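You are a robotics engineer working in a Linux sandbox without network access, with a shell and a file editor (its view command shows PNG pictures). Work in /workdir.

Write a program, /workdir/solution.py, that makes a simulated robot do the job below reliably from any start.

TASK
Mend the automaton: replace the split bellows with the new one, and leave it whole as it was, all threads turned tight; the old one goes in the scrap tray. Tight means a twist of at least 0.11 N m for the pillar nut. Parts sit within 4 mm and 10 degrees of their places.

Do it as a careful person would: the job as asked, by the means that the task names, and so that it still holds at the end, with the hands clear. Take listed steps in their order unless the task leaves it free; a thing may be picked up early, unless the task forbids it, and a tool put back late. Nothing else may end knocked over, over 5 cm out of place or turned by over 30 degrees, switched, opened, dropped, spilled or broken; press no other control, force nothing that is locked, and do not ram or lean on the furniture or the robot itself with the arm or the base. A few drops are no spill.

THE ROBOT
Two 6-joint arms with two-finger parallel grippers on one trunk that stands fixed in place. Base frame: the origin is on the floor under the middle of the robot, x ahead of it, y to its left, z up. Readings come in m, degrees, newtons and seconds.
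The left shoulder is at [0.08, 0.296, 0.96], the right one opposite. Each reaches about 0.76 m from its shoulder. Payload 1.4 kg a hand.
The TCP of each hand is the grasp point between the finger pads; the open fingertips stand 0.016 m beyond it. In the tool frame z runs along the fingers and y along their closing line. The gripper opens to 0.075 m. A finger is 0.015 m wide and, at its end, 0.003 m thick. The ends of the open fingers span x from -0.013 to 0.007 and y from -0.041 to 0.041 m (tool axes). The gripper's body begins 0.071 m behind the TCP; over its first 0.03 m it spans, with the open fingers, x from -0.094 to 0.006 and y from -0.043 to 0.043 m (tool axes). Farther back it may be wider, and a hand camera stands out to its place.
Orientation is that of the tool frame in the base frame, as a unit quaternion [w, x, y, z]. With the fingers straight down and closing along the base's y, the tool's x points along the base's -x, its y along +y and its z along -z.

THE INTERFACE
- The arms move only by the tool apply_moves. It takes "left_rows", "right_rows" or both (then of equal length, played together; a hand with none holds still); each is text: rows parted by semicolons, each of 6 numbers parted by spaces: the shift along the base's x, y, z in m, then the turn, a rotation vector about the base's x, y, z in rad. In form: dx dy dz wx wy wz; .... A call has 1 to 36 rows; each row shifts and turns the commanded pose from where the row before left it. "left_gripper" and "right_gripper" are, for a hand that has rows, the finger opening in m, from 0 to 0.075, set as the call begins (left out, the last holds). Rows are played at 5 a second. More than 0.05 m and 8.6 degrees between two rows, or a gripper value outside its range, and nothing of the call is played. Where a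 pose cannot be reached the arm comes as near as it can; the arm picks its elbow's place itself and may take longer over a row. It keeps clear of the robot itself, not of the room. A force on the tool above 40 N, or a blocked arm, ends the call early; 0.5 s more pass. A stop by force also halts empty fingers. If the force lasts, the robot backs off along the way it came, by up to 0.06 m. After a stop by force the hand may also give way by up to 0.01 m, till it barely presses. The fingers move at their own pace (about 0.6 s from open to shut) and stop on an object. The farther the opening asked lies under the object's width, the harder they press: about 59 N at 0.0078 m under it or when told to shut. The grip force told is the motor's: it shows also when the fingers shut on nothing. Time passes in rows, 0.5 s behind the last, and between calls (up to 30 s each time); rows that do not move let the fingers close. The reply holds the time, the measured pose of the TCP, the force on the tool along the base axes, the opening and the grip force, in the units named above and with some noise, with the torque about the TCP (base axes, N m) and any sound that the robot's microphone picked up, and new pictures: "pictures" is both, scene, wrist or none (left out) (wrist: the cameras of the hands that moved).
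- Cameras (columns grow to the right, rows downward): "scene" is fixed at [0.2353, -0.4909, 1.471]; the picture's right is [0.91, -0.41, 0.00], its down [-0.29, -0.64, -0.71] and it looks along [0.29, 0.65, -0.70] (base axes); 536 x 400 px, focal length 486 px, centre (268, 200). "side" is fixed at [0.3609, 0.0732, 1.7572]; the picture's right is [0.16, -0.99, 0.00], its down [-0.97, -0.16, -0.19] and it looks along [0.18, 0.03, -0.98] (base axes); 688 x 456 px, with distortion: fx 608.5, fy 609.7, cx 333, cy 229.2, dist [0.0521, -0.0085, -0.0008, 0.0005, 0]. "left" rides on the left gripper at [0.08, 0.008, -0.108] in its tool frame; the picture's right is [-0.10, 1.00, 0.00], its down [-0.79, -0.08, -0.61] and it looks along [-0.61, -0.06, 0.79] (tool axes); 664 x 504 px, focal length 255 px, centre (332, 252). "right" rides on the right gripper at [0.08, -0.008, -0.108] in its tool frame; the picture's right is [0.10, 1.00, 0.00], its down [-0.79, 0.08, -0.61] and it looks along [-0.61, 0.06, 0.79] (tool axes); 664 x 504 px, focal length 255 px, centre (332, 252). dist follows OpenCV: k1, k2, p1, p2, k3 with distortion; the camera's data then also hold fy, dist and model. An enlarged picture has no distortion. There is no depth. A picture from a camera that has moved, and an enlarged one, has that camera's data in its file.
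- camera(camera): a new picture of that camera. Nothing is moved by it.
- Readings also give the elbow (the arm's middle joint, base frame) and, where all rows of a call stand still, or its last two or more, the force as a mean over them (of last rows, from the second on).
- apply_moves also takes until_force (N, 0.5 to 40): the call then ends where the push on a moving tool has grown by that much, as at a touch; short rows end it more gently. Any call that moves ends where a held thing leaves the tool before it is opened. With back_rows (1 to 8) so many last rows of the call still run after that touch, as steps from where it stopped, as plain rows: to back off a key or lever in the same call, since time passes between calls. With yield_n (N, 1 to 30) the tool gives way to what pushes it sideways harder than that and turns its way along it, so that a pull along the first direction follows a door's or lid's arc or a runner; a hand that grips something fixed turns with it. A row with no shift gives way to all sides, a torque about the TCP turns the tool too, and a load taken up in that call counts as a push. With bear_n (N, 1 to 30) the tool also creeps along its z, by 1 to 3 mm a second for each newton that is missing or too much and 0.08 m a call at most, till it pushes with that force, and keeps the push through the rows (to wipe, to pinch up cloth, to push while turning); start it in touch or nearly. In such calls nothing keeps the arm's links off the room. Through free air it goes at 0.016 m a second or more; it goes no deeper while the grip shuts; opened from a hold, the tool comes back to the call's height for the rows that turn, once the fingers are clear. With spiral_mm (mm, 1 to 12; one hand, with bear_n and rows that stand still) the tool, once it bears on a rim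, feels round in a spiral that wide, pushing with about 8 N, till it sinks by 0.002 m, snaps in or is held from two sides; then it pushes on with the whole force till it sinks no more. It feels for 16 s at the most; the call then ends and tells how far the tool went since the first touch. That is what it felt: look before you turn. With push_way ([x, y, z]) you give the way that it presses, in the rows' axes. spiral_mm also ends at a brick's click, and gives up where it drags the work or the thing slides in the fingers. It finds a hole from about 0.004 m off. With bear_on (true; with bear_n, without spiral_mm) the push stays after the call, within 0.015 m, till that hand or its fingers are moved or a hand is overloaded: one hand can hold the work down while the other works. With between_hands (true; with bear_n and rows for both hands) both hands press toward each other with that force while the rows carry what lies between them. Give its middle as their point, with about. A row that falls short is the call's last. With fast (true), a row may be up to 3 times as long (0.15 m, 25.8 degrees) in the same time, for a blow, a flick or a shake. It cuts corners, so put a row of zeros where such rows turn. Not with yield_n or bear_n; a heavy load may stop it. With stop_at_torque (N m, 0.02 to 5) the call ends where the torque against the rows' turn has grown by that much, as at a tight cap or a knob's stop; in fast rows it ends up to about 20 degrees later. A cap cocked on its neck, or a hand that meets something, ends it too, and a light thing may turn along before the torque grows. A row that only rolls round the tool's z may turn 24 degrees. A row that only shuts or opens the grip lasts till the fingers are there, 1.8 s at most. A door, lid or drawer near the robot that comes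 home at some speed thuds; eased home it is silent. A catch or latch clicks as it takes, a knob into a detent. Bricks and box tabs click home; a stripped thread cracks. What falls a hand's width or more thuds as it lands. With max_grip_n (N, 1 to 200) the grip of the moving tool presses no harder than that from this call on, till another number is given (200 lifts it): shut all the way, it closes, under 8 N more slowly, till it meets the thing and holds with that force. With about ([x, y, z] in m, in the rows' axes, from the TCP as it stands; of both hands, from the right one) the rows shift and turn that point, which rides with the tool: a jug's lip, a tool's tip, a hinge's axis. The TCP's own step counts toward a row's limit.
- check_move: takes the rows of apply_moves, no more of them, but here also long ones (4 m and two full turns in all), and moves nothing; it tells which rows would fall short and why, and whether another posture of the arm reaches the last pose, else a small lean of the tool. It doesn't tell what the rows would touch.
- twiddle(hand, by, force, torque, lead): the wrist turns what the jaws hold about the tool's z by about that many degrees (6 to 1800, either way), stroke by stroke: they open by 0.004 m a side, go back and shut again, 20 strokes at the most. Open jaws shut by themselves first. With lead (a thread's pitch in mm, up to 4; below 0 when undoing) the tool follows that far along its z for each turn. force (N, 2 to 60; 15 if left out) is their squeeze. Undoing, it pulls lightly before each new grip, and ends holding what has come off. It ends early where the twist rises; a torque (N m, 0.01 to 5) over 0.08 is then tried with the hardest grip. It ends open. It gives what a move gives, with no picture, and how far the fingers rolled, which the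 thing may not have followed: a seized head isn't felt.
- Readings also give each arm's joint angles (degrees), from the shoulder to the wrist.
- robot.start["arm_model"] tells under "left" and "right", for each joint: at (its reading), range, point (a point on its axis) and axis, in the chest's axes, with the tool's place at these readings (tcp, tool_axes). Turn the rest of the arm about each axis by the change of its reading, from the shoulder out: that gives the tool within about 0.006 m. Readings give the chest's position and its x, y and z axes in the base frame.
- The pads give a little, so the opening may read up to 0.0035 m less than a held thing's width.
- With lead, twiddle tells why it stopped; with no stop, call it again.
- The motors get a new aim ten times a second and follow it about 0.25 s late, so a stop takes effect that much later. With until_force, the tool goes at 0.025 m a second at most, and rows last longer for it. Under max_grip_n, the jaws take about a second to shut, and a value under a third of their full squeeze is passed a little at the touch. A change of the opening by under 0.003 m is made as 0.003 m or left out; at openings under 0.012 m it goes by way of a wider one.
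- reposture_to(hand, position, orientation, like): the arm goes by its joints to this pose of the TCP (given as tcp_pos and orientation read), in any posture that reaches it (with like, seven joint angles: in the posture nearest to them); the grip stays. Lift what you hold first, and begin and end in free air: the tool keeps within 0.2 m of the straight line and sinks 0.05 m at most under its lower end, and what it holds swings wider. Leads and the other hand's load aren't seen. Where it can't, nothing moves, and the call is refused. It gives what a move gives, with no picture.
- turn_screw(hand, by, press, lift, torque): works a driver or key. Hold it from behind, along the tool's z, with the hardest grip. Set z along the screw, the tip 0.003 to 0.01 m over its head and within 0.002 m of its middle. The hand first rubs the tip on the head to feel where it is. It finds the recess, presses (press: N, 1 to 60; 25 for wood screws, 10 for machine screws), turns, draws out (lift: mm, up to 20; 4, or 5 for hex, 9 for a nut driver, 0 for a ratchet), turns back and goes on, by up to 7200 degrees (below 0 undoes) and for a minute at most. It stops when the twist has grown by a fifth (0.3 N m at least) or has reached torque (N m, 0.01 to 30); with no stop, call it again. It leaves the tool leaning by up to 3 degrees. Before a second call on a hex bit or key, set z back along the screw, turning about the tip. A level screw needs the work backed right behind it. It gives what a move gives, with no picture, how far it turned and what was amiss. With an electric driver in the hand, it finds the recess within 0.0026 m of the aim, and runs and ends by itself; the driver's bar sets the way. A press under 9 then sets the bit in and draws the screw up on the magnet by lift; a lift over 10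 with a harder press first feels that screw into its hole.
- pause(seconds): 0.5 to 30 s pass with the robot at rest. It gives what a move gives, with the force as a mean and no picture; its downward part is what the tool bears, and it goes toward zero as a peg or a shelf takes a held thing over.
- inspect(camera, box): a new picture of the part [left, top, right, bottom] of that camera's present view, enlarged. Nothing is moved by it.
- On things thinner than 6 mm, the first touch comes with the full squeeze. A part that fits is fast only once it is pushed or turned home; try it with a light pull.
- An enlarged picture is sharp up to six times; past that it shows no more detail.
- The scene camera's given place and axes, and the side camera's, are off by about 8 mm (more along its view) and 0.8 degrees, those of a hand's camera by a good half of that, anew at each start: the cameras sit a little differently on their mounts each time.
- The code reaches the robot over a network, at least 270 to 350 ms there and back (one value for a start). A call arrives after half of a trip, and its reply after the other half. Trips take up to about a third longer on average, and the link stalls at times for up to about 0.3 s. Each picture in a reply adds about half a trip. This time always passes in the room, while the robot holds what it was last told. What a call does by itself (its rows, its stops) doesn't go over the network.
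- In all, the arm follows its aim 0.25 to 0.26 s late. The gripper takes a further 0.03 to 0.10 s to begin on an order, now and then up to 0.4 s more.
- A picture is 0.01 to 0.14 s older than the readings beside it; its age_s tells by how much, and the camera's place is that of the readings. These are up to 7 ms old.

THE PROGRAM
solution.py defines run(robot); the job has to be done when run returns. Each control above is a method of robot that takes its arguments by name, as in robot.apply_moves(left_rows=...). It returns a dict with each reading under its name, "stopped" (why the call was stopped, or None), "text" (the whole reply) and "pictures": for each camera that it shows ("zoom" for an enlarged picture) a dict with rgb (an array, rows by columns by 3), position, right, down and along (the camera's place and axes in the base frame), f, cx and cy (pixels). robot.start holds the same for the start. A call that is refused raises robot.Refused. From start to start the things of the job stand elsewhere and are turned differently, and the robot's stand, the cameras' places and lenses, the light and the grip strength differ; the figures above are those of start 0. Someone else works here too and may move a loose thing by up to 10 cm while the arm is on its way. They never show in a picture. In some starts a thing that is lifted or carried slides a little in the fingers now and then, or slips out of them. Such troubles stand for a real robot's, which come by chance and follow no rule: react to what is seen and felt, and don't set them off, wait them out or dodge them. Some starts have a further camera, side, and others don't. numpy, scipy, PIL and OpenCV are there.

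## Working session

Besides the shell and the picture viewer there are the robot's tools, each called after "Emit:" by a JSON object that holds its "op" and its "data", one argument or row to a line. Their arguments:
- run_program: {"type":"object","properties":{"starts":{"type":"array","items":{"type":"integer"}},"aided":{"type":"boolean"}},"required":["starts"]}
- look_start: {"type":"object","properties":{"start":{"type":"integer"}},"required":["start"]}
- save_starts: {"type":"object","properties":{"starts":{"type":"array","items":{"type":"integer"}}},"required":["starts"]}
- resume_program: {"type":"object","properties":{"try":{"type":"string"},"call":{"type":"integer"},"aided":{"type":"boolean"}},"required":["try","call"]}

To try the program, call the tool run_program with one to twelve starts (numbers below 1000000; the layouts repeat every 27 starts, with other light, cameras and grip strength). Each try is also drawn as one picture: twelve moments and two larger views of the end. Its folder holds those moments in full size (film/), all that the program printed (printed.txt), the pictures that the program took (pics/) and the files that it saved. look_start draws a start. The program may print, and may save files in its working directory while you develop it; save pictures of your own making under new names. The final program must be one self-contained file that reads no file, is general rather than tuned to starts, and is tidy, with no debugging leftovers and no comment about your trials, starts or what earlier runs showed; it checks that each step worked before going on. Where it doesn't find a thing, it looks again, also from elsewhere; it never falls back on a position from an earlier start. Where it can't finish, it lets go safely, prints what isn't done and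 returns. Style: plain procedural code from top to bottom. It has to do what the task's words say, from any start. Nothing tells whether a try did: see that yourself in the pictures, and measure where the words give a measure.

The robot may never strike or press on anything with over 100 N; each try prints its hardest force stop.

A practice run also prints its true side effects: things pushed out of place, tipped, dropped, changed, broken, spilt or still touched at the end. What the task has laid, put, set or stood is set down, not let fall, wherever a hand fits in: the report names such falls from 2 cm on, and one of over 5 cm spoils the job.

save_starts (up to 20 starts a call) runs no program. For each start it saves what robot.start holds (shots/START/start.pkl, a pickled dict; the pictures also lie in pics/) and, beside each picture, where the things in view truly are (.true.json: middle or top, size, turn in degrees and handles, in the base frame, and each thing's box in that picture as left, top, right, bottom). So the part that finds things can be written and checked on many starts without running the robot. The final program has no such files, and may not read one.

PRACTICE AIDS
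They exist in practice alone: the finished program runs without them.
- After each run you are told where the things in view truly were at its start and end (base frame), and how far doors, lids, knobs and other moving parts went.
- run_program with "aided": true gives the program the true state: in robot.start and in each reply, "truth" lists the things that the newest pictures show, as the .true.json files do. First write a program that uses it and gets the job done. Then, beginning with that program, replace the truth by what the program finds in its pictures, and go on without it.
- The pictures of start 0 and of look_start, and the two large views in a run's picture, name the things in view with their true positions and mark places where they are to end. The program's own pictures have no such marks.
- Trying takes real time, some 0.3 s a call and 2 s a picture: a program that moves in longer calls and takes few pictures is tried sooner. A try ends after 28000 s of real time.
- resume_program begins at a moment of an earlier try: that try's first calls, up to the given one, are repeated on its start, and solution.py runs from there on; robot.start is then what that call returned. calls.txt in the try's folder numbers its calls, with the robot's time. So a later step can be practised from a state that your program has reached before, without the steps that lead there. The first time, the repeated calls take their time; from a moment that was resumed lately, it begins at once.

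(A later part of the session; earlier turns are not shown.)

View /workdir/runs/002_start0/pics/001_zoom.png

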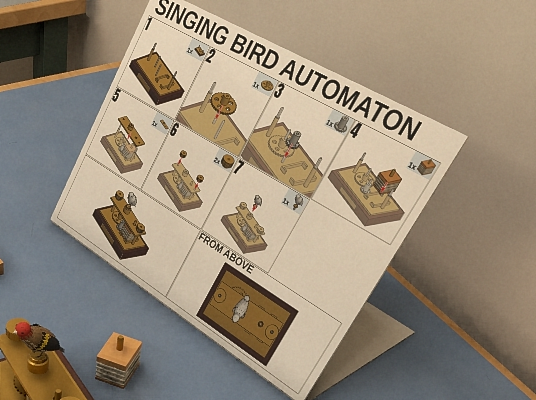

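View /workdir/runs/002_start0/pics/002_zoom.png

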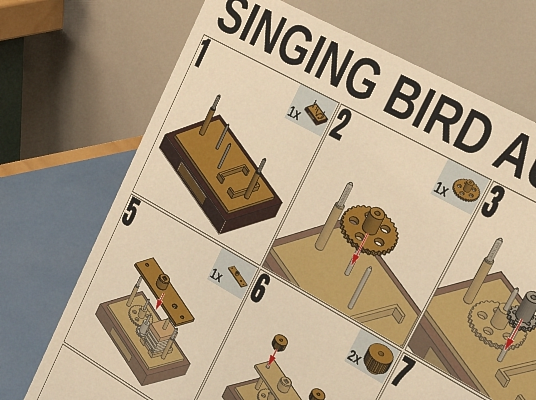

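View /workdir/runs/002_start0/pics/003_zoom.png

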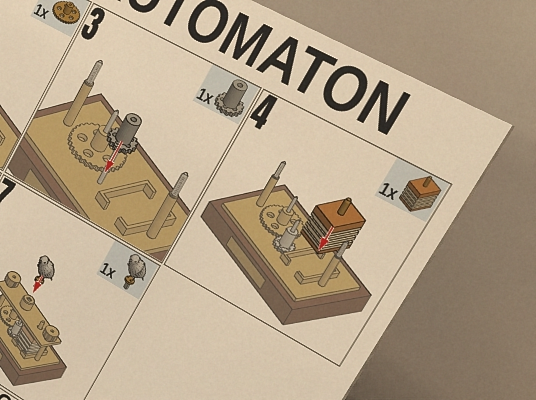

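View /workdir/runs/002_start0/pics/006_zoom.png

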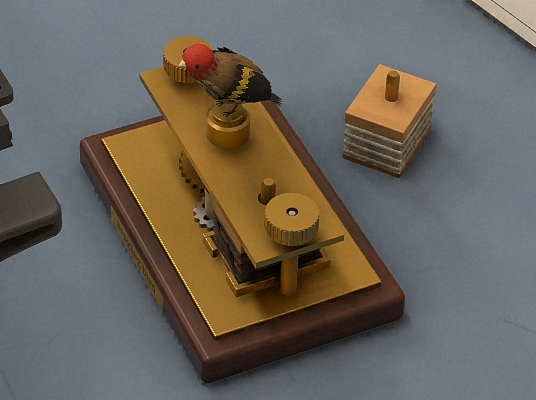

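View /workdir/runs/002_start0/pics/007_zoom.png

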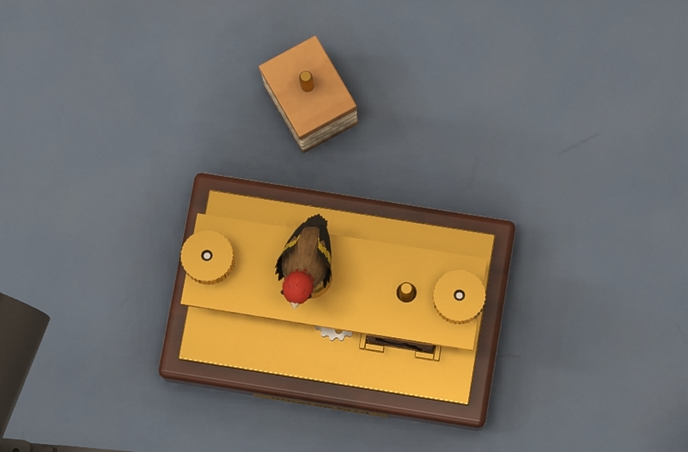

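View /workdir/runs/002_start0/pics/008_zoom.png

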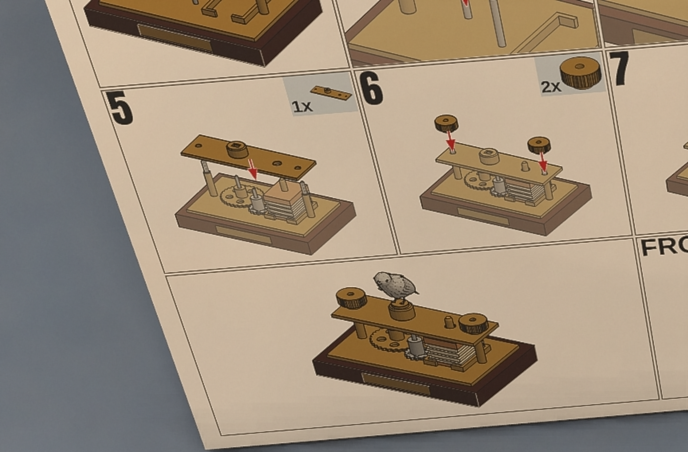

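View /workdir/runs/002_start0/pics/009_zoom.png

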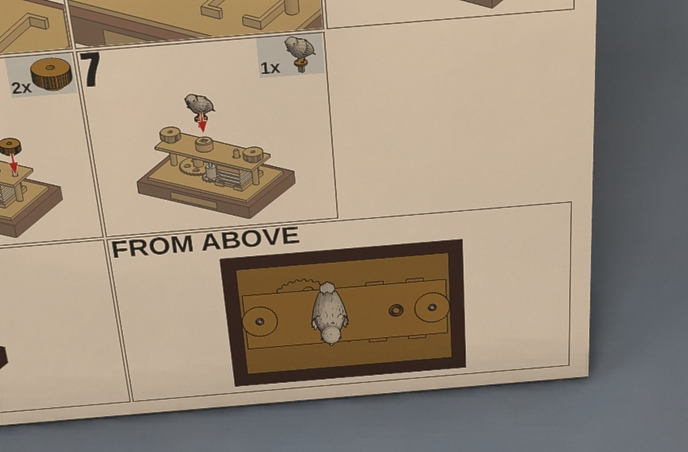

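View /workdir/runs/002_start0/pics/010_zoom.png

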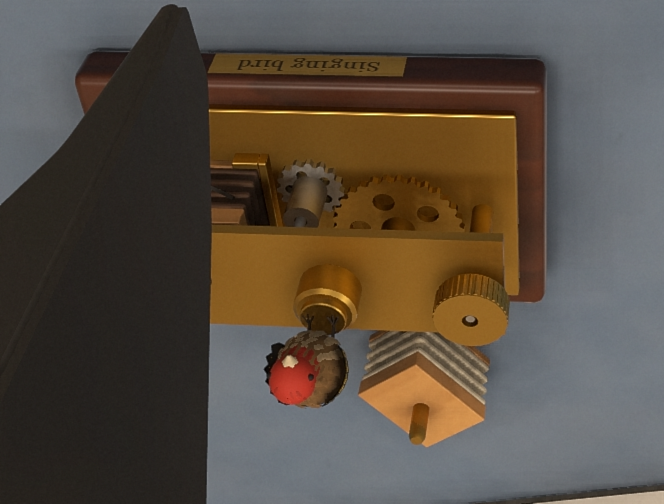

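```bash
cd /workdir; cat > /tmp/v.py <<'EOF'
import pickle, json, glob, numpy as np
for s in range(20):
    st=pickle.load(open(f'shots/{s}/start.pkl','rb'))
    things={}
    for f in glob.glob(f'shots/{s}/pics/*.true.json'):
        for t in json.load(open(f))['things']:
            if 'centre' in t: things[(t['name'],tuple(t['centre']))]=t
    print('---',s,list(st['pictures'].keys()),st['left_tcp_pos'],st['right_tcp_pos'],st['chest position'])
    for c,p in st['pictures'].items():
        print('   ',c,p['rgb'].shape,np.round(p['position'],3),np.round(p['along'],2),p['f'],p.get('dist'))
    for k,t in sorted(things.items()):
        print('     ',t['name'],t['centre'],t['size'],t['yaw'])
EOF
python3 /tmp/v.py
```

```text
--- 0 ['scene', 'right', 'left', 'side'] [0.3158, 0.2327, 0.9804] [0.2706, -0.0306, 0.9807] [0.0001, -0.0002, 0.9599]
    scene (400, 536, 3) [ 0.235 -0.491  1.471] [ 0.29  0.65 -0.7 ] 486.3 None
    right (504, 664, 3) [ 0.192 -0.039  1.088] [ 0.61  0.06 -0.79] 254.7 None
    left (504, 664, 3) [0.238 0.24  1.09 ] [ 0.6  -0.06 -0.8 ] 254.7 None
    side (456, 688, 3) [0.361 0.073 1.757] [ 0.18  0.03 -0.98] 608.5 [ 0.0521 -0.0085 -0.0008  0.0005  0.    ]
      clockwork finch [0.531, 0.152, 0.837] [0.022, 0.054, 0.061] -90.0
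      finch rest [0.554, 0.423, 0.749] [0.09, 0.06, 0.018] -87.0
      great wheel [0.538, 0.17, 0.772] [0.048, 0.048, 0.016] -90.0
      movement bed [0.53, 0.14, 0.779] [0.17, 0.11, 0.078] -90.0
      new bellows [0.635, 0.173, 0.765] [0.034, 0.044, 0.051] 129.0
      pillar nut [0.53, 0.078, 0.811] [0.025, 0.025, 0.015] -90.0
      pillar nut [0.53, 0.202, 0.811] [0.025, 0.025, 0.015] -90.0
      scrap tray [0.476, -0.131, 0.751] [0.13, 0.1, 0.022] -54.0
      song pinion [0.519, 0.138, 0.774] [0.023, 0.023, 0.02] -90.0
      split bellows [0.53, 0.104, 0.789] [0.034, 0.044, 0.051] -90.0
      top plate [0.53, 0.14, 0.809] [0.145, 0.046, 0.018] -90.0
--- 1 ['scene', 'right', 'left', 'side'] [0.3156, 0.1046, 0.9812] [0.301, -0.1439, 0.9815] [0.0, -0.0002, 0.96]
    scene (400, 536, 3) [0.049 0.858 1.526] [ 0.37 -0.75 -0.55] 549.5 None
    right (504, 664, 3) [ 0.221 -0.153  1.089] [ 0.61  0.07 -0.79] 254.7 None
    left (504, 664, 3) [0.236 0.112 1.09 ] [ 0.61 -0.07 -0.79] 254.7 None
    side (456, 688, 3) [ 0.636 -0.072  1.71 ] [-0.28  0.12 -0.95] 510.9 [ 0.0521 -0.0085 -0.0008  0.0005  0.    ]
      clockwork finch [0.431, 0.052, 0.837] [0.022, 0.054, 0.061] -90.0
      finch rest [0.399, 0.261, 0.749] [0.09, 0.06, 0.018] -116.0
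      great wheel [0.438, 0.07, 0.772] [0.048, 0.048, 0.016] -90.0
      movement bed [0.43, 0.04, 0.779] [0.17, 0.11, 0.078] -90.0
      new bellows [0.566, -0.008, 0.765] [0.034, 0.044, 0.051] 123.0
      pillar nut [0.43, -0.022, 0.811] [0.025, 0.025, 0.015] -90.0
      pillar nut [0.43, 0.102, 0.811] [0.025, 0.025, 0.015] -90.0
      scrap tray [0.48, -0.212, 0.751] [0.13, 0.1, 0.022] -68.0
      song pinion [0.419, 0.038, 0.774] [0.023, 0.023, 0.02] -90.0
      split bellows [0.43, 0.004, 0.789] [0.034, 0.044, 0.051] -90.0
      top plate [0.43, 0.04, 0.809] [0.145, 0.046, 0.018] -90.0
--- 2 ['scene', 'right', 'left', 'side'] [0.3294, 0.2167, 0.9802] [0.2643, -0.0662, 0.9807] [0.0001, 0.0, 0.9601]
    scene (400, 536, 3) [ 0.778 -0.284  1.574] [-0.48  0.31 -0.82] 456.2 None
    right (504, 664, 3) [ 0.185 -0.074  1.089] [ 0.61  0.06 -0.79] 254.7 None
    left (504, 664, 3) [0.25  0.223 1.089] [ 0.6  -0.06 -0.8 ] 254.7 None
    side (456, 688, 3) [0.079 0.073 1.661] [ 0.34 -0.15 -0.93] 610.4 [ 0.0521 -0.0085 -0.0008  0.0005  0.    ]
      automaton leaflet [0.663, -0.004, 0.873] [0.42, 0.193, 0.265] -95.0
      clockwork finch [0.431, 0.052, 0.837] [0.022, 0.054, 0.061] -90.0
      finch rest [0.412, 0.282, 0.749] [0.09, 0.06, 0.018] -106.0
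      great wheel [0.438, 0.07, 0.772] [0.048, 0.048, 0.016] -90.0
      movement bed [0.43, 0.04, 0.779] [0.17, 0.11, 0.078] -90.0
      new bellows [0.495, 0.216, 0.765] [0.034, 0.044, 0.051] 3.0
      pillar nut [0.43, -0.022, 0.811] [0.025, 0.025, 0.015] -90.0
      pillar nut [0.43, 0.102, 0.811] [0.025, 0.025, 0.015] -90.0
      scrap tray [0.422, -0.25, 0.751] [0.13, 0.1, 0.022] -74.0
      song pinion [0.419, 0.039, 0.774] [0.023, 0.023, 0.02] -90.0
      split bellows [0.43, 0.004, 0.789] [0.034, 0.044, 0.051] -90.0
      top plate [0.43, 0.04, 0.809] [0.145, 0.046, 0.018] -90.0
--- 3 ['scene', 'right', 'left', 'side'] [0.3267, 0.3148, 1.03] [0.2682, -0.0473, 0.9806] [-0.0, 0.0002, 0.9599]
    scene (400, 536, 3) [0.725 0.677 1.373] [-0.37 -0.69 -0.62] 470.9 None
    right (504, 664, 3) [ 0.189 -0.056  1.089] [ 0.61  0.06 -0.79] 254.7 None
    left (504, 664, 3) [0.247 0.323 1.138] [ 0.61 -0.07 -0.79] 254.7 None
    side (456, 688, 3) [0.23  0.086 1.74 ] [ 0.18  0.05 -0.98] 406.4 [ 0.0521 -0.0085 -0.0008  0.0005  0.    ]
      clockwork finch [0.431, 0.152, 0.837] [0.022, 0.054, 0.061] -90.0
      finch rest [0.329, 0.31, 0.749] [0.09, 0.06, 0.018] -92.0
      great wheel [0.438, 0.17, 0.772] [0.048, 0.048, 0.016] -90.0
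      movement bed [0.43, 0.14, 0.779] [0.17, 0.11, 0.078] -90.0
      new bellows [0.567, 0.299, 0.765] [0.034, 0.044, 0.051] 65.0
      pillar nut [0.43, 0.078, 0.811] [0.025, 0.025, 0.015] -90.0
      pillar nut [0.43, 0.202, 0.811] [0.025, 0.025, 0.015] -90.0
      scrap tray [0.355, -0.166, 0.751] [0.13, 0.1, 0.022] -65.0
      song pinion [0.419, 0.138, 0.774] [0.023, 0.023, 0.02] -90.0
      split bellows [0.43, 0.104, 0.789] [0.034, 0.044, 0.051] -90.0
      top plate [0.43, 0.14, 0.809] [0.145, 0.046, 0.018] -90.0
--- 4 ['scene', 'right', 'left', 'side'] [0.3046, 0.2504, 0.9813] [0.2718, -0.0293, 0.9803] [-0.0, 0.0001, 0.96]
    scene (400, 536, 3) [0.261 0.617 1.478] [ 0.36 -0.63 -0.69] 549.5 None
    right (504, 664, 3) [ 0.192 -0.037  1.088] [ 0.61  0.06 -0.79] 254.7 None
    left (504, 664, 3) [0.225 0.258 1.09 ] [ 0.61 -0.06 -0.79] 254.7 None
    side (456, 688, 3) [ 0.05  -0.02   2.018] [ 0.41  0.06 -0.91] 610.4 [ 0.0521 -0.0085 -0.0008  0.0005  0.    ]
      clockwork finch [0.531, 0.152, 0.837] [0.022, 0.054, 0.061] -90.0
      finch rest [0.41, 0.369, 0.749] [0.09, 0.06, 0.018] -85.0
      great wheel [0.538, 0.17, 0.772] [0.048, 0.048, 0.016] -90.0
      movement bed [0.53, 0.14, 0.779] [0.17, 0.11, 0.078] -90.0
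      new bellows [0.602, 0.292, 0.765] [0.034, 0.044, 0.051] -114.0
      pillar nut [0.53, 0.078, 0.811] [0.025, 0.025, 0.015] -90.0
      pillar nut [0.53, 0.202, 0.811] [0.025, 0.025, 0.015] -90.0
      scrap tray [0.499, -0.168, 0.751] [0.13, 0.1, 0.022] -106.0
      song pinion [0.519, 0.138, 0.774] [0.023, 0.023, 0.02] -90.0
      split bellows [0.53, 0.104, 0.789] [0.034, 0.044, 0.051] -90.0
      top plate [0.53, 0.14, 0.809] [0.145, 0.046, 0.018] -90.0
--- 5 ['scene', 'right', 'left', 'side'] [0.3091, 0.2472, 1.0015] [0.2615, -0.0775, 0.9808] [0.0001, -0.0, 0.9599]
    scene (400, 536, 3) [0.843 0.405 1.49 ] [-0.44 -0.47 -0.76] 428.4 None
    right (504, 664, 3) [ 0.182 -0.085  1.088] [ 0.61  0.06 -0.79] 254.7 None
    left (504, 664, 3) [0.229 0.254 1.11 ] [ 0.61 -0.06 -0.79] 254.7 None
    side (456, 688, 3) [0.204 0.008 1.694] [ 0.26  0.04 -0.96] 495.0 [ 0.0521 -0.0085 -0.0008  0.0005  0.    ]
      clockwork finch [0.481, 0.102, 0.837] [0.022, 0.054, 0.061] -90.0
      finch rest [0.504, 0.279, 0.749] [0.09, 0.06, 0.018] -125.0
      great wheel [0.488, 0.12, 0.772] [0.048, 0.048, 0.016] -90.0
      movement bed [0.48, 0.09, 0.779] [0.17, 0.11, 0.078] -90.0
      new bellows [0.361, 0.256, 0.765] [0.034, 0.044, 0.051] 106.0
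      pillar nut [0.48, 0.028, 0.811] [0.025, 0.025, 0.015] -90.0
      pillar nut [0.48, 0.152, 0.811] [0.025, 0.025, 0.015] -90.0
      scrap tray [0.492, -0.16, 0.751] [0.13, 0.1, 0.022] -101.0
      song pinion [0.469, 0.088, 0.774] [0.023, 0.023, 0.02] -90.0
      split bellows [0.48, 0.054, 0.789] [0.034, 0.044, 0.051] -90.0
      top plate [0.48, 0.09, 0.809] [0.145, 0.046, 0.018] -90.0
--- 6 ['scene', 'right', 'left', 'side'] [0.3071, 0.245, 0.9804] [0.2639, -0.0715, 1.0213] [-0.0, -0.0001, 0.9601]
    scene (400, 536, 3) [ 0.677 -0.152  1.705] [-0.25  0.27 -0.93] 424.7 None
    right (504, 664, 3) [ 0.184 -0.08   1.129] [ 0.61  0.06 -0.79] 254.7 None
    left (504, 664, 3) [0.229 0.252 1.09 ] [ 0.6  -0.06 -0.8 ] 254.7 None
    side (456, 688, 3) [0.154 0.136 1.704] [ 0.28 -0.13 -0.95] 602.7 [ 0.0521 -0.0085 -0.0008  0.0005  0.    ]
      clockwork finch [0.431, 0.102, 0.837] [0.022, 0.054, 0.061] -90.0
      finch rest [0.289, 0.312, 0.749] [0.09, 0.06, 0.018] -117.0
      great wheel [0.438, 0.12, 0.772] [0.048, 0.048, 0.016] -90.0
      movement bed [0.43, 0.09, 0.779] [0.17, 0.11, 0.078] -90.0
      new bellows [0.473, 0.292, 0.765] [0.034, 0.044, 0.051] 116.0
      pillar nut [0.43, 0.028, 0.811] [0.025, 0.025, 0.015] -90.0
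      pillar nut [0.43, 0.152, 0.811] [0.025, 0.025, 0.015] -90.0
      scrap tray [0.456, -0.204, 0.751] [0.13, 0.1, 0.022] -64.0
      song pinion [0.419, 0.088, 0.774] [0.023, 0.023, 0.02] -90.0
      split bellows [0.43, 0.054, 0.789] [0.034, 0.044, 0.051] -90.0
      top plate [0.43, 0.09, 0.809] [0.145, 0.046, 0.018] -90.0
--- 7 ['scene', 'right', 'left', 'side'] [0.2856, 0.1721, 1.0312] [0.2701, -0.0401, 0.9802] [-0.0001, 0.0002, 0.9599]
    scene (400, 536, 3) [0.139 0.661 1.314] [ 0.39 -0.75 -0.52] 533.1 None
    right (504, 664, 3) [ 0.19  -0.048  1.088] [ 0.61  0.06 -0.79] 254.7 None
    left (504, 664, 3) [0.206 0.179 1.14 ] [ 0.61 -0.06 -0.79] 254.7 None
    side (456, 688, 3) [ 0.251 -0.073  1.671] [ 0.35  0.18 -0.92] 610.4 [ 0.0521 -0.0085 -0.0008  0.0005  0.    ]
      clockwork finch [0.531, 0.102, 0.837] [0.022, 0.054, 0.061] -90.0
      finch rest [0.511, 0.305, 0.749] [0.09, 0.06, 0.018] -105.0
      great wheel [0.538, 0.12, 0.772] [0.048, 0.048, 0.016] -90.0
      movement bed [0.53, 0.09, 0.779] [0.17, 0.11, 0.078] -90.0
      new bellows [0.592, 0.312, 0.765] [0.034, 0.044, 0.051] -82.0
      pillar nut [0.53, 0.028, 0.811] [0.025, 0.025, 0.015] -90.0
      pillar nut [0.53, 0.152, 0.811] [0.025, 0.025, 0.015] -90.0
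      scrap tray [0.44, -0.134, 0.751] [0.13, 0.1, 0.022] -113.0
      song pinion [0.519, 0.088, 0.774] [0.023, 0.023, 0.02] -90.0
      split bellows [0.53, 0.054, 0.789] [0.034, 0.044, 0.051] -90.0
      top plate [0.53, 0.09, 0.809] [0.145, 0.046, 0.018] -90.0
--- 8 ['scene', 'right', 'left', 'side'] [0.2927, 0.167, 0.9809] [0.2693, -0.042, 0.9809] [0.0001, 0.0001, 0.9602]
    scene (400, 536, 3) [0.073 0.977 1.541] [ 0.33 -0.76 -0.55] 549.5 None
    right (504, 664, 3) [ 0.193 -0.05   1.085] [ 0.61  0.06 -0.79] 254.7 None
    left (504, 664, 3) [0.212 0.172 1.088] [ 0.62 -0.05 -0.78] 254.7 None
    side (456, 688, 3) [0.654 0.078 1.742] [-0.2  -0.09 -0.98] 494.8 [ 0.0521 -0.0085 -0.0008  0.0005  0.    ]
      clockwork finch [0.431, 0.102, 0.837] [0.022, 0.054, 0.061] -90.0
      finch rest [0.381, 0.249, 0.749] [0.09, 0.06, 0.018] -121.0
      great wheel [0.438, 0.12, 0.772] [0.048, 0.048, 0.016] -90.0
      movement bed [0.43, 0.09, 0.779] [0.17, 0.11, 0.078] -90.0
      new bellows [0.504, 0.235, 0.765] [0.034, 0.044, 0.051] 10.0
      pillar nut [0.43, 0.028, 0.811] [0.025, 0.025, 0.015] -90.0
      pillar nut [0.43, 0.152, 0.811] [0.025, 0.025, 0.015] -90.0
      scrap tray [0.521, -0.211, 0.751] [0.13, 0.1, 0.022] -66.0
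      song pinion [0.419, 0.088, 0.774] [0.023, 0.023, 0.02] -90.0
      split bellows [0.43, 0.054, 0.789] [0.034, 0.044, 0.051] -90.0
      top plate [0.43, 0.09, 0.809] [0.145, 0.046, 0.018] -90.0
--- 9 ['scene', 'right', 'left', 'side'] [0.3372, 0.2081, 0.9806] [0.2685, -0.0523, 0.9806] [-0.0, -0.0, 0.96]
    scene (400, 536, 3) [ 0.166 -0.533  1.478] [ 0.44  0.58 -0.69] 515.1 None
    right (504, 664, 3) [ 0.188 -0.06   1.088] [ 0.61  0.06 -0.79] 254.7 None
    left (504, 664, 3) [0.257 0.214 1.088] [ 0.61 -0.06 -0.79] 254.7 None
    side (456, 688, 3) [ 0.113 -0.248  2.038] [ 0.33  0.2  -0.92] 610.4 [ 0.0521 -0.0085 -0.0008  0.0005  0.    ]
      clockwork finch [0.531, 0.052, 0.837] [0.022, 0.054, 0.061] -90.0
      finch rest [0.422, 0.129, 0.749] [0.09, 0.06, 0.018] -96.0
      great wheel [0.538, 0.07, 0.772] [0.048, 0.048, 0.016] -90.0
      movement bed [0.53, 0.04, 0.779] [0.17, 0.11, 0.078] -90.0
      new bellows [0.573, 0.282, 0.765] [0.034, 0.044, 0.051] -100.0
      pillar nut [0.53, -0.022, 0.811] [0.025, 0.025, 0.015] -90.0
      pillar nut [0.53, 0.102, 0.811] [0.025, 0.025, 0.015] -90.0
      scrap tray [0.431, -0.142, 0.751] [0.13, 0.1, 0.022] -78.0
      song pinion [0.519, 0.038, 0.774] [0.023, 0.023, 0.02] -90.0
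      split bellows [0.53, 0.004, 0.789] [0.034, 0.044, 0.051] -90.0
      top plate [0.53, 0.04, 0.809] [0.145, 0.046, 0.018] -90.0
--- 10 ['scene', 'right', 'left', 'side'] [0.2902, 0.164, 1.0154] [0.2663, -0.065, 0.9826] [-0.0001, 0.0, 0.9601]
    scene (400, 536, 3) [0.523 0.737 1.764] [-0.1  -0.63 -0.77] 549.5 None
    right (504, 664, 3) [ 0.185 -0.074  1.089] [ 0.62  0.07 -0.79] 254.7 None
    left (504, 664, 3) [0.211 0.171 1.124] [ 0.61 -0.06 -0.79] 254.7 None
    side (456, 688, 3) [ 0.219 -0.011  1.679] [ 0.24  0.02 -0.97] 558.6 [ 0.0521 -0.0085 -0.0008  0.0005  0.    ]
      clockwork finch [0.431, 0.102, 0.837] [0.022, 0.054, 0.061] -90.0
      finch rest [0.286, 0.286, 0.749] [0.09, 0.06, 0.018] -56.0
      great wheel [0.438, 0.12, 0.772] [0.048, 0.048, 0.016] -90.0
      movement bed [0.43, 0.09, 0.779] [0.17, 0.11, 0.078] -90.0
      new bellows [0.547, 0.197, 0.765] [0.034, 0.044, 0.051] 46.0
      pillar nut [0.43, 0.028, 0.811] [0.025, 0.025, 0.015] -90.0
      pillar nut [0.43, 0.152, 0.811] [0.025, 0.025, 0.015] -90.0
      scrap tray [0.455, -0.169, 0.751] [0.13, 0.1, 0.022] -59.0
      song pinion [0.419, 0.088, 0.774] [0.023, 0.023, 0.02] -90.0
      split bellows [0.43, 0.054, 0.789] [0.034, 0.044, 0.051] -90.0
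      top plate [0.43, 0.09, 0.809] [0.145, 0.046, 0.018] -90.0
--- 11 ['scene', 'right', 'left', 'side'] [0.2927, 0.1612, 0.9808] [0.2639, -0.0696, 0.9806] [-0.0001, -0.0, 0.9601]
    scene (400, 536, 3) [ 0.156 -0.396  1.526] [ 0.42  0.51 -0.75] 537.3 None
    right (504, 664, 3) [ 0.184 -0.077  1.088] [ 0.61  0.06 -0.79] 254.7 None
    left (504, 664, 3) [0.212 0.169 1.089] [ 0.61 -0.06 -0.79] 254.7 None
    side (456, 688, 3) [0.723 0.082 1.673] [-0.33 -0.06 -0.94] 610.4 [ 0.0521 -0.0085 -0.0008  0.0005  0.    ]
      clockwork finch [0.531, 0.102, 0.837] [0.022, 0.054, 0.061] -90.0
      finch rest [0.368, 0.216, 0.749] [0.09, 0.06, 0.018] -94.0
      great wheel [0.538, 0.12, 0.772] [0.048, 0.048, 0.016] -90.0
      movement bed [0.53, 0.09, 0.779] [0.17, 0.11, 0.078] -90.0
      new bellows [0.554, 0.278, 0.765] [0.034, 0.044, 0.051] -132.0
      pillar nut [0.53, 0.028, 0.811] [0.025, 0.025, 0.015] -90.0
      pillar nut [0.53, 0.152, 0.811] [0.025, 0.025, 0.015] -90.0
      scrap tray [0.461, -0.135, 0.751] [0.13, 0.1, 0.022] -103.0
      song pinion [0.519, 0.089, 0.774] [0.023, 0.023, 0.02] -90.0
      split bellows [0.53, 0.054, 0.789] [0.034, 0.044, 0.051] -90.0
      top plate [0.53, 0.09, 0.809] [0.145, 0.046, 0.018] -90.0
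--- 12 ['scene', 'right', 'left', 'side'] [0.2944, 0.1546, 0.9808] [0.2608, -0.0801, 0.9808] [-0.0, -0.0001, 0.9601]
    scene (400, 536, 3) [-0.105  0.741  1.505] [ 0.6  -0.6  -0.52] 549.5 None
    right (504, 664, 3) [ 0.181 -0.088  1.088] [ 0.61  0.06 -0.79] 254.7 None
    left (504, 664, 3) [0.216 0.16  1.09 ] [ 0.6  -0.05 -0.8 ] 254.7 None
    side (456, 688, 3) [0.18  0.108 2.007] [ 0.32 -0.06 -0.95] 610.4 [ 0.0521 -0.0085 -0.0008  0.0005  0.    ]
      clockwork finch [0.531, 0.102, 0.837] [0.022, 0.054, 0.061] -90.0
      finch rest [0.558, 0.326, 0.749] [0.09, 0.06, 0.018] -74.0
      great wheel [0.538, 0.12, 0.772] [0.048, 0.048, 0.016] -90.0
      movement bed [0.53, 0.09, 0.779] [0.17, 0.11, 0.078] -90.0
      new bellows [0.668, 0.172, 0.765] [0.034, 0.044, 0.051] -118.0
      pillar nut [0.53, 0.028, 0.811] [0.025, 0.025, 0.015] -90.0
      pillar nut [0.53, 0.152, 0.811] [0.025, 0.025, 0.015] -90.0
      scrap tray [0.576, -0.166, 0.751] [0.13, 0.1, 0.022] -64.0
      song pinion [0.519, 0.088, 0.774] [0.023, 0.023, 0.02] -90.0
      split bellows [0.53, 0.054, 0.789] [0.034, 0.044, 0.051] -90.0
      top plate [0.53, 0.09, 0.809] [0.145, 0.046, 0.018] -90.0
--- 13 ['scene', 'right', 'left', 'side'] [0.3369, 0.2074, 0.981] [0.2645, -0.0678, 0.9811] [0.0001, -0.0, 0.9599]
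    scene (400, 536, 3) [-0.044  0.588  1.374] [ 0.6  -0.6  -0.53] 513.2 None
    right (504, 664, 3) [ 0.185 -0.076  1.089] [ 0.61  0.06 -0.79] 254.7 None
    left (504, 664, 3) [0.257 0.214 1.089] [ 0.61 -0.06 -0.79] 254.7 None
    side (456, 688, 3) [ 0.149 -0.024  2.071] [ 0.25  0.06 -0.97] 610.4 [ 0.0521 -0.0085 -0.0008  0.0005  0.    ]
      clockwork finch [0.431, 0.102, 0.837] [0.022, 0.054, 0.061] -90.0
      finch rest [0.313, 0.206, 0.749] [0.09, 0.06, 0.018] -84.0
      great wheel [0.438, 0.12, 0.772] [0.048, 0.048, 0.016] -90.0
      movement bed [0.43, 0.09, 0.779] [0.17, 0.11, 0.078] -90.0
      new bellows [0.526, 0.229, 0.765] [0.034, 0.044, 0.051] -100.0
      pillar nut [0.43, 0.028, 0.811] [0.025, 0.025, 0.015] -90.0
      pillar nut [0.43, 0.152, 0.811] [0.025, 0.025, 0.015] -90.0
      scrap tray [0.458, -0.12, 0.751] [0.13, 0.1, 0.022] -104.0
      song pinion [0.419, 0.088, 0.774] [0.023, 0.023, 0.02] -90.0
      split bellows [0.43, 0.054, 0.789] [0.034, 0.044, 0.051] -90.0
      top plate [0.43, 0.09, 0.809] [0.145, 0.046, 0.018] -90.0
--- 14 ['scene', 'right', 'left', 'side'] [0.3235, 0.2263, 1.0108] [0.2681, -0.0473, 0.9801] [0.0, 0.0, 0.96]
    scene (400, 536, 3) [0.912 0.288 1.502] [-0.52 -0.32 -0.79] 451.7 None
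    right (504, 664, 3) [ 0.189 -0.055  1.088] [ 0.6   0.06 -0.79] 254.7 None
    left (504, 664, 3) [0.244 0.233 1.12 ] [ 0.6  -0.06 -0.79] 254.7 None
    side (456, 688, 3) [ 0.346 -0.488  1.504] [ 0.15  0.64 -0.75] 593.5 [ 0.0521 -0.0085 -0.0008  0.0005  0.    ]
      clockwork finch [0.531, 0.102, 0.837] [0.022, 0.054, 0.061] -90.0
      finch rest [0.502, 0.367, 0.749] [0.09, 0.06, 0.018] -72.0
      great wheel [0.538, 0.12, 0.772] [0.048, 0.048, 0.016] -90.0
      movement bed [0.53, 0.09, 0.779] [0.17, 0.11, 0.078] -90.0
      new bellows [0.425, 0.155, 0.765] [0.034, 0.044, 0.051] -8.0
      pillar nut [0.53, 0.028, 0.811] [0.025, 0.025, 0.015] -90.0
      pillar nut [0.53, 0.152, 0.811] [0.025, 0.025, 0.015] -90.0
      scrap tray [0.537, -0.128, 0.751] [0.13, 0.1, 0.022] -88.0
      song pinion [0.519, 0.088, 0.774] [0.023, 0.023, 0.02] -90.0
      split bellows [0.53, 0.054, 0.789] [0.034, 0.044, 0.051] -90.0
      top plate [0.53, 0.09, 0.809] [0.145, 0.046, 0.018] -90.0
--- 15 ['scene', 'right', 'left', 'side'] [0.3048, 0.1342, 0.9813] [0.3108, -0.1188, 0.9804] [0.0, -0.0, 0.96]
    scene (400, 536, 3) [0.202 0.652 1.313] [ 0.29 -0.77 -0.57] 540.9 None
    right (504, 664, 3) [ 0.232 -0.127  1.089] [ 0.61  0.06 -0.79] 254.7 None
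    left (504, 664, 3) [0.225 0.142 1.09 ] [ 0.61 -0.06 -0.79] 254.7 None
    side (456, 688, 3) [ 0.656 -0.17   1.678] [-0.3   0.2  -0.93] 535.5 [ 0.0521 -0.0085 -0.0008  0.0005  0.    ]
      clockwork finch [0.431, 0.052, 0.837] [0.022, 0.054, 0.061] -90.0
      finch rest [0.333, 0.2, 0.749] [0.09, 0.06, 0.018] -73.0
      great wheel [0.438, 0.07, 0.772] [0.048, 0.048, 0.016] -90.0
      movement bed [0.43, 0.04, 0.779] [0.17, 0.11, 0.078] -90.0
      new bellows [0.489, 0.236, 0.765] [0.034, 0.044, 0.051] 23.0
      pillar nut [0.43, -0.022, 0.811] [0.025, 0.025, 0.015] -90.0
      pillar nut [0.43, 0.102, 0.811] [0.025, 0.025, 0.015] -90.0
      scrap tray [0.416, -0.211, 0.751] [0.13, 0.1, 0.022] -57.0
      song pinion [0.419, 0.038, 0.774] [0.023, 0.023, 0.02] -90.0
      split bellows [0.43, 0.004, 0.789] [0.034, 0.044, 0.051] -90.0
      top plate [0.43, 0.04, 0.809] [0.145, 0.046, 0.018] -90.0
--- 16 ['scene', 'right', 'left', 'side'] [0.304, 0.1379, 0.981] [0.3027, -0.1388, 0.9806] [0.0, -0.0001, 0.96]
    scene (400, 536, 3) [0.18  0.78  1.849] [ 0.22 -0.59 -0.77] 549.5 None
    right (504, 664, 3) [ 0.223 -0.147  1.089] [ 0.61  0.06 -0.79] 254.7 None
    left (504, 664, 3) [0.224 0.145 1.089] [ 0.61 -0.06 -0.79] 254.7 None
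    side (456, 688, 3) [0.63  0.099 1.802] [-0.19 -0.06 -0.98] 409.1 [ 0.0521 -0.0085 -0.0008  0.0005  0.    ]
      clockwork finch [0.481, 0.052, 0.837] [0.022, 0.054, 0.061] -90.0
      finch rest [0.472, 0.285, 0.749] [0.09, 0.06, 0.018] -117.0
      great wheel [0.488, 0.07, 0.772] [0.048, 0.048, 0.016] -90.0
      movement bed [0.48, 0.04, 0.779] [0.17, 0.11, 0.078] -90.0
      new bellows [0.554, 0.184, 0.765] [0.034, 0.044, 0.051] 12.0
      pillar nut [0.48, -0.022, 0.811] [0.025, 0.025, 0.015] -90.0
      pillar nut [0.48, 0.102, 0.811] [0.025, 0.025, 0.015] -90.0
      scrap tray [0.374, -0.266, 0.751] [0.13, 0.1, 0.022] -129.0
      song pinion [0.469, 0.038, 0.774] [0.023, 0.023, 0.02] -90.0
      split bellows [0.48, 0.004, 0.789] [0.034, 0.044, 0.051] -90.0
      top plate [0.48, 0.04, 0.809] [0.145, 0.046, 0.018] -90.0
--- 17 ['scene', 'right', 'left', 'side'] [0.2926, 0.1622, 0.9812] [0.2639, -0.0676, 0.9809] [-0.0002, 0.0002, 0.96]
    scene (400, 536, 3) [ 0.237 -0.535  1.502] [ 0.29  0.62 -0.73] 506.3 None
    right (504, 664, 3) [ 0.184 -0.075  1.089] [ 0.61  0.06 -0.79] 254.7 None
    left (504, 664, 3) [0.212 0.169 1.089] [ 0.61 -0.06 -0.79] 254.7 None
    side (456, 688, 3) [ 0.577 -0.121  2.068] [-0.09  0.08 -0.99] 610.4 [ 0.0521 -0.0085 -0.0008  0.0005  0.    ]
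      clockwork finch [0.481, 0.102, 0.837] [0.022, 0.054, 0.061] -90.0
      finch rest [0.514, 0.298, 0.749] [0.09, 0.06, 0.018] -121.0
      great wheel [0.488, 0.12, 0.772] [0.048, 0.048, 0.016] -90.0
      movement bed [0.48, 0.09, 0.779] [0.17, 0.11, 0.078] -90.0
      new bellows [0.619, 0.119, 0.765] [0.034, 0.044, 0.051] -32.0
      pillar nut [0.48, 0.028, 0.811] [0.025, 0.025, 0.015] -90.0
      pillar nut [0.48, 0.152, 0.811] [0.025, 0.025, 0.015] -90.0
      scrap tray [0.542, -0.224, 0.751] [0.13, 0.1, 0.022] -114.0
      song pinion [0.469, 0.089, 0.774] [0.023, 0.023, 0.02] -90.0
      split bellows [0.48, 0.054, 0.789] [0.034, 0.044, 0.051] -90.0
      top plate [0.48, 0.09, 0.809] [0.145, 0.046, 0.018] -90.0
--- 18 ['scene', 'right', 'left', 'side'] [0.2434, 0.1226, 1.0315] [0.2611, -0.0789, 0.9809] [0.0002, -0.0001, 0.9599]
    scene (400, 536, 3) [0.084 0.632 1.421] [ 0.51 -0.64 -0.58] 549.5 None
    right (504, 664, 3) [ 0.181 -0.087  1.089] [ 0.61  0.06 -0.79] 254.7 None
    left (504, 664, 3) [0.166 0.13  1.138] [ 0.61 -0.06 -0.79] 254.7 None
    side (456, 688, 3) [ 0.672 -0.108  2.158] [-0.17  0.12 -0.98] 610.4 [ 0.0521 -0.0085 -0.0008  0.0005  0.    ]
      clockwork finch [0.481, 0.052, 0.837] [0.022, 0.054, 0.061] -90.0
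      finch rest [0.468, 0.275, 0.749] [0.09, 0.06, 0.018] -104.0
      great wheel [0.488, 0.07, 0.772] [0.048, 0.048, 0.016] -90.0
      movement bed [0.48, 0.04, 0.779] [0.17, 0.11, 0.078] -90.0
      new bellows [0.5, 0.167, 0.765] [0.034, 0.044, 0.051] 159.0
      pillar nut [0.48, -0.022, 0.811] [0.025, 0.025, 0.015] -90.0
      pillar nut [0.48, 0.102, 0.811] [0.025, 0.025, 0.015] -90.0
      scrap tray [0.444, -0.298, 0.751] [0.13, 0.1, 0.022] -73.0
      song pinion [0.469, 0.039, 0.774] [0.023, 0.023, 0.02] -90.0
      split bellows [0.48, 0.004, 0.789] [0.034, 0.044, 0.051] -90.0
      top plate [0.48, 0.04, 0.809] [0.145, 0.046, 0.018] -90.0
--- 19 ['scene', 'right', 'left', 'side'] [0.2963, 0.1543, 0.9813] [0.3132, -0.1148, 0.9808] [-0.0, -0.0001, 0.9598]
    scene (400, 536, 3) [0.742 0.396 1.549] [-0.32 -0.55 -0.77] 441.2 None
    right (504, 664, 3) [ 0.233 -0.123  1.088] [ 0.61  0.06 -0.79] 254.7 None
    left (504, 664, 3) [0.217 0.162 1.09 ] [ 0.61 -0.06 -0.79] 254.7 None
    side (456, 688, 3) [ 0.256 -0.093  1.743] [ 0.26  0.13 -0.96] 610.4 [ 0.0521 -0.0085 -0.0008  0.0005  0.    ]
      clockwork finch [0.481, 0.052, 0.837] [0.022, 0.054, 0.061] -90.0
      finch rest [0.468, 0.316, 0.749] [0.09, 0.06, 0.018] -113.0
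      great wheel [0.488, 0.07, 0.772] [0.048, 0.048, 0.016] -90.0
      movement bed [0.48, 0.04, 0.779] [0.17, 0.11, 0.078] -90.0
      new bellows [0.501, 0.22, 0.765] [0.034, 0.044, 0.051] -157.0
      pillar nut [0.48, -0.022, 0.811] [0.025, 0.025, 0.015] -90.0
      pillar nut [0.48, 0.102, 0.811] [0.025, 0.025, 0.015] -90.0
      scrap tray [0.38, -0.275, 0.751] [0.13, 0.1, 0.022] -128.0
      song pinion [0.469, 0.038, 0.774] [0.023, 0.023, 0.02] -90.0
      split bellows [0.48, 0.004, 0.789] [0.034, 0.044, 0.051] -90.0
      top plate [0.48, 0.04, 0.809] [0.145, 0.046, 0.018] -90.0
```

```bash
cd /workdir; mkdir -p dev; cat > /tmp/m.py <<'EOF'
import pickle, numpy as np, cv2
for cam in ['scene','side']:
  for part in range(2):
    ims=[]
    for s in range(part*10,part*10+10):
        st=pickle.load(open(f'shots/{s}/start.pkl','rb'))
        im=cv2.resize(st['pictures'][cam]['rgb'][:,:,::-1].copy(),(480,340))
        cv2.putText(im,str(s),(5,20),0,0.7,(0,0,255),2)
        ims.append(im)
    ims+= [np.zeros_like(ims[0])]*2
    cv2.imwrite(f'dev/m_{cam}{part}.png',np.vstack([np.hstack(ims[i*4:i*4+4]) for i in range(3)]))
EOF
python3 /tmp/m.py
```

```text
(no output)
```

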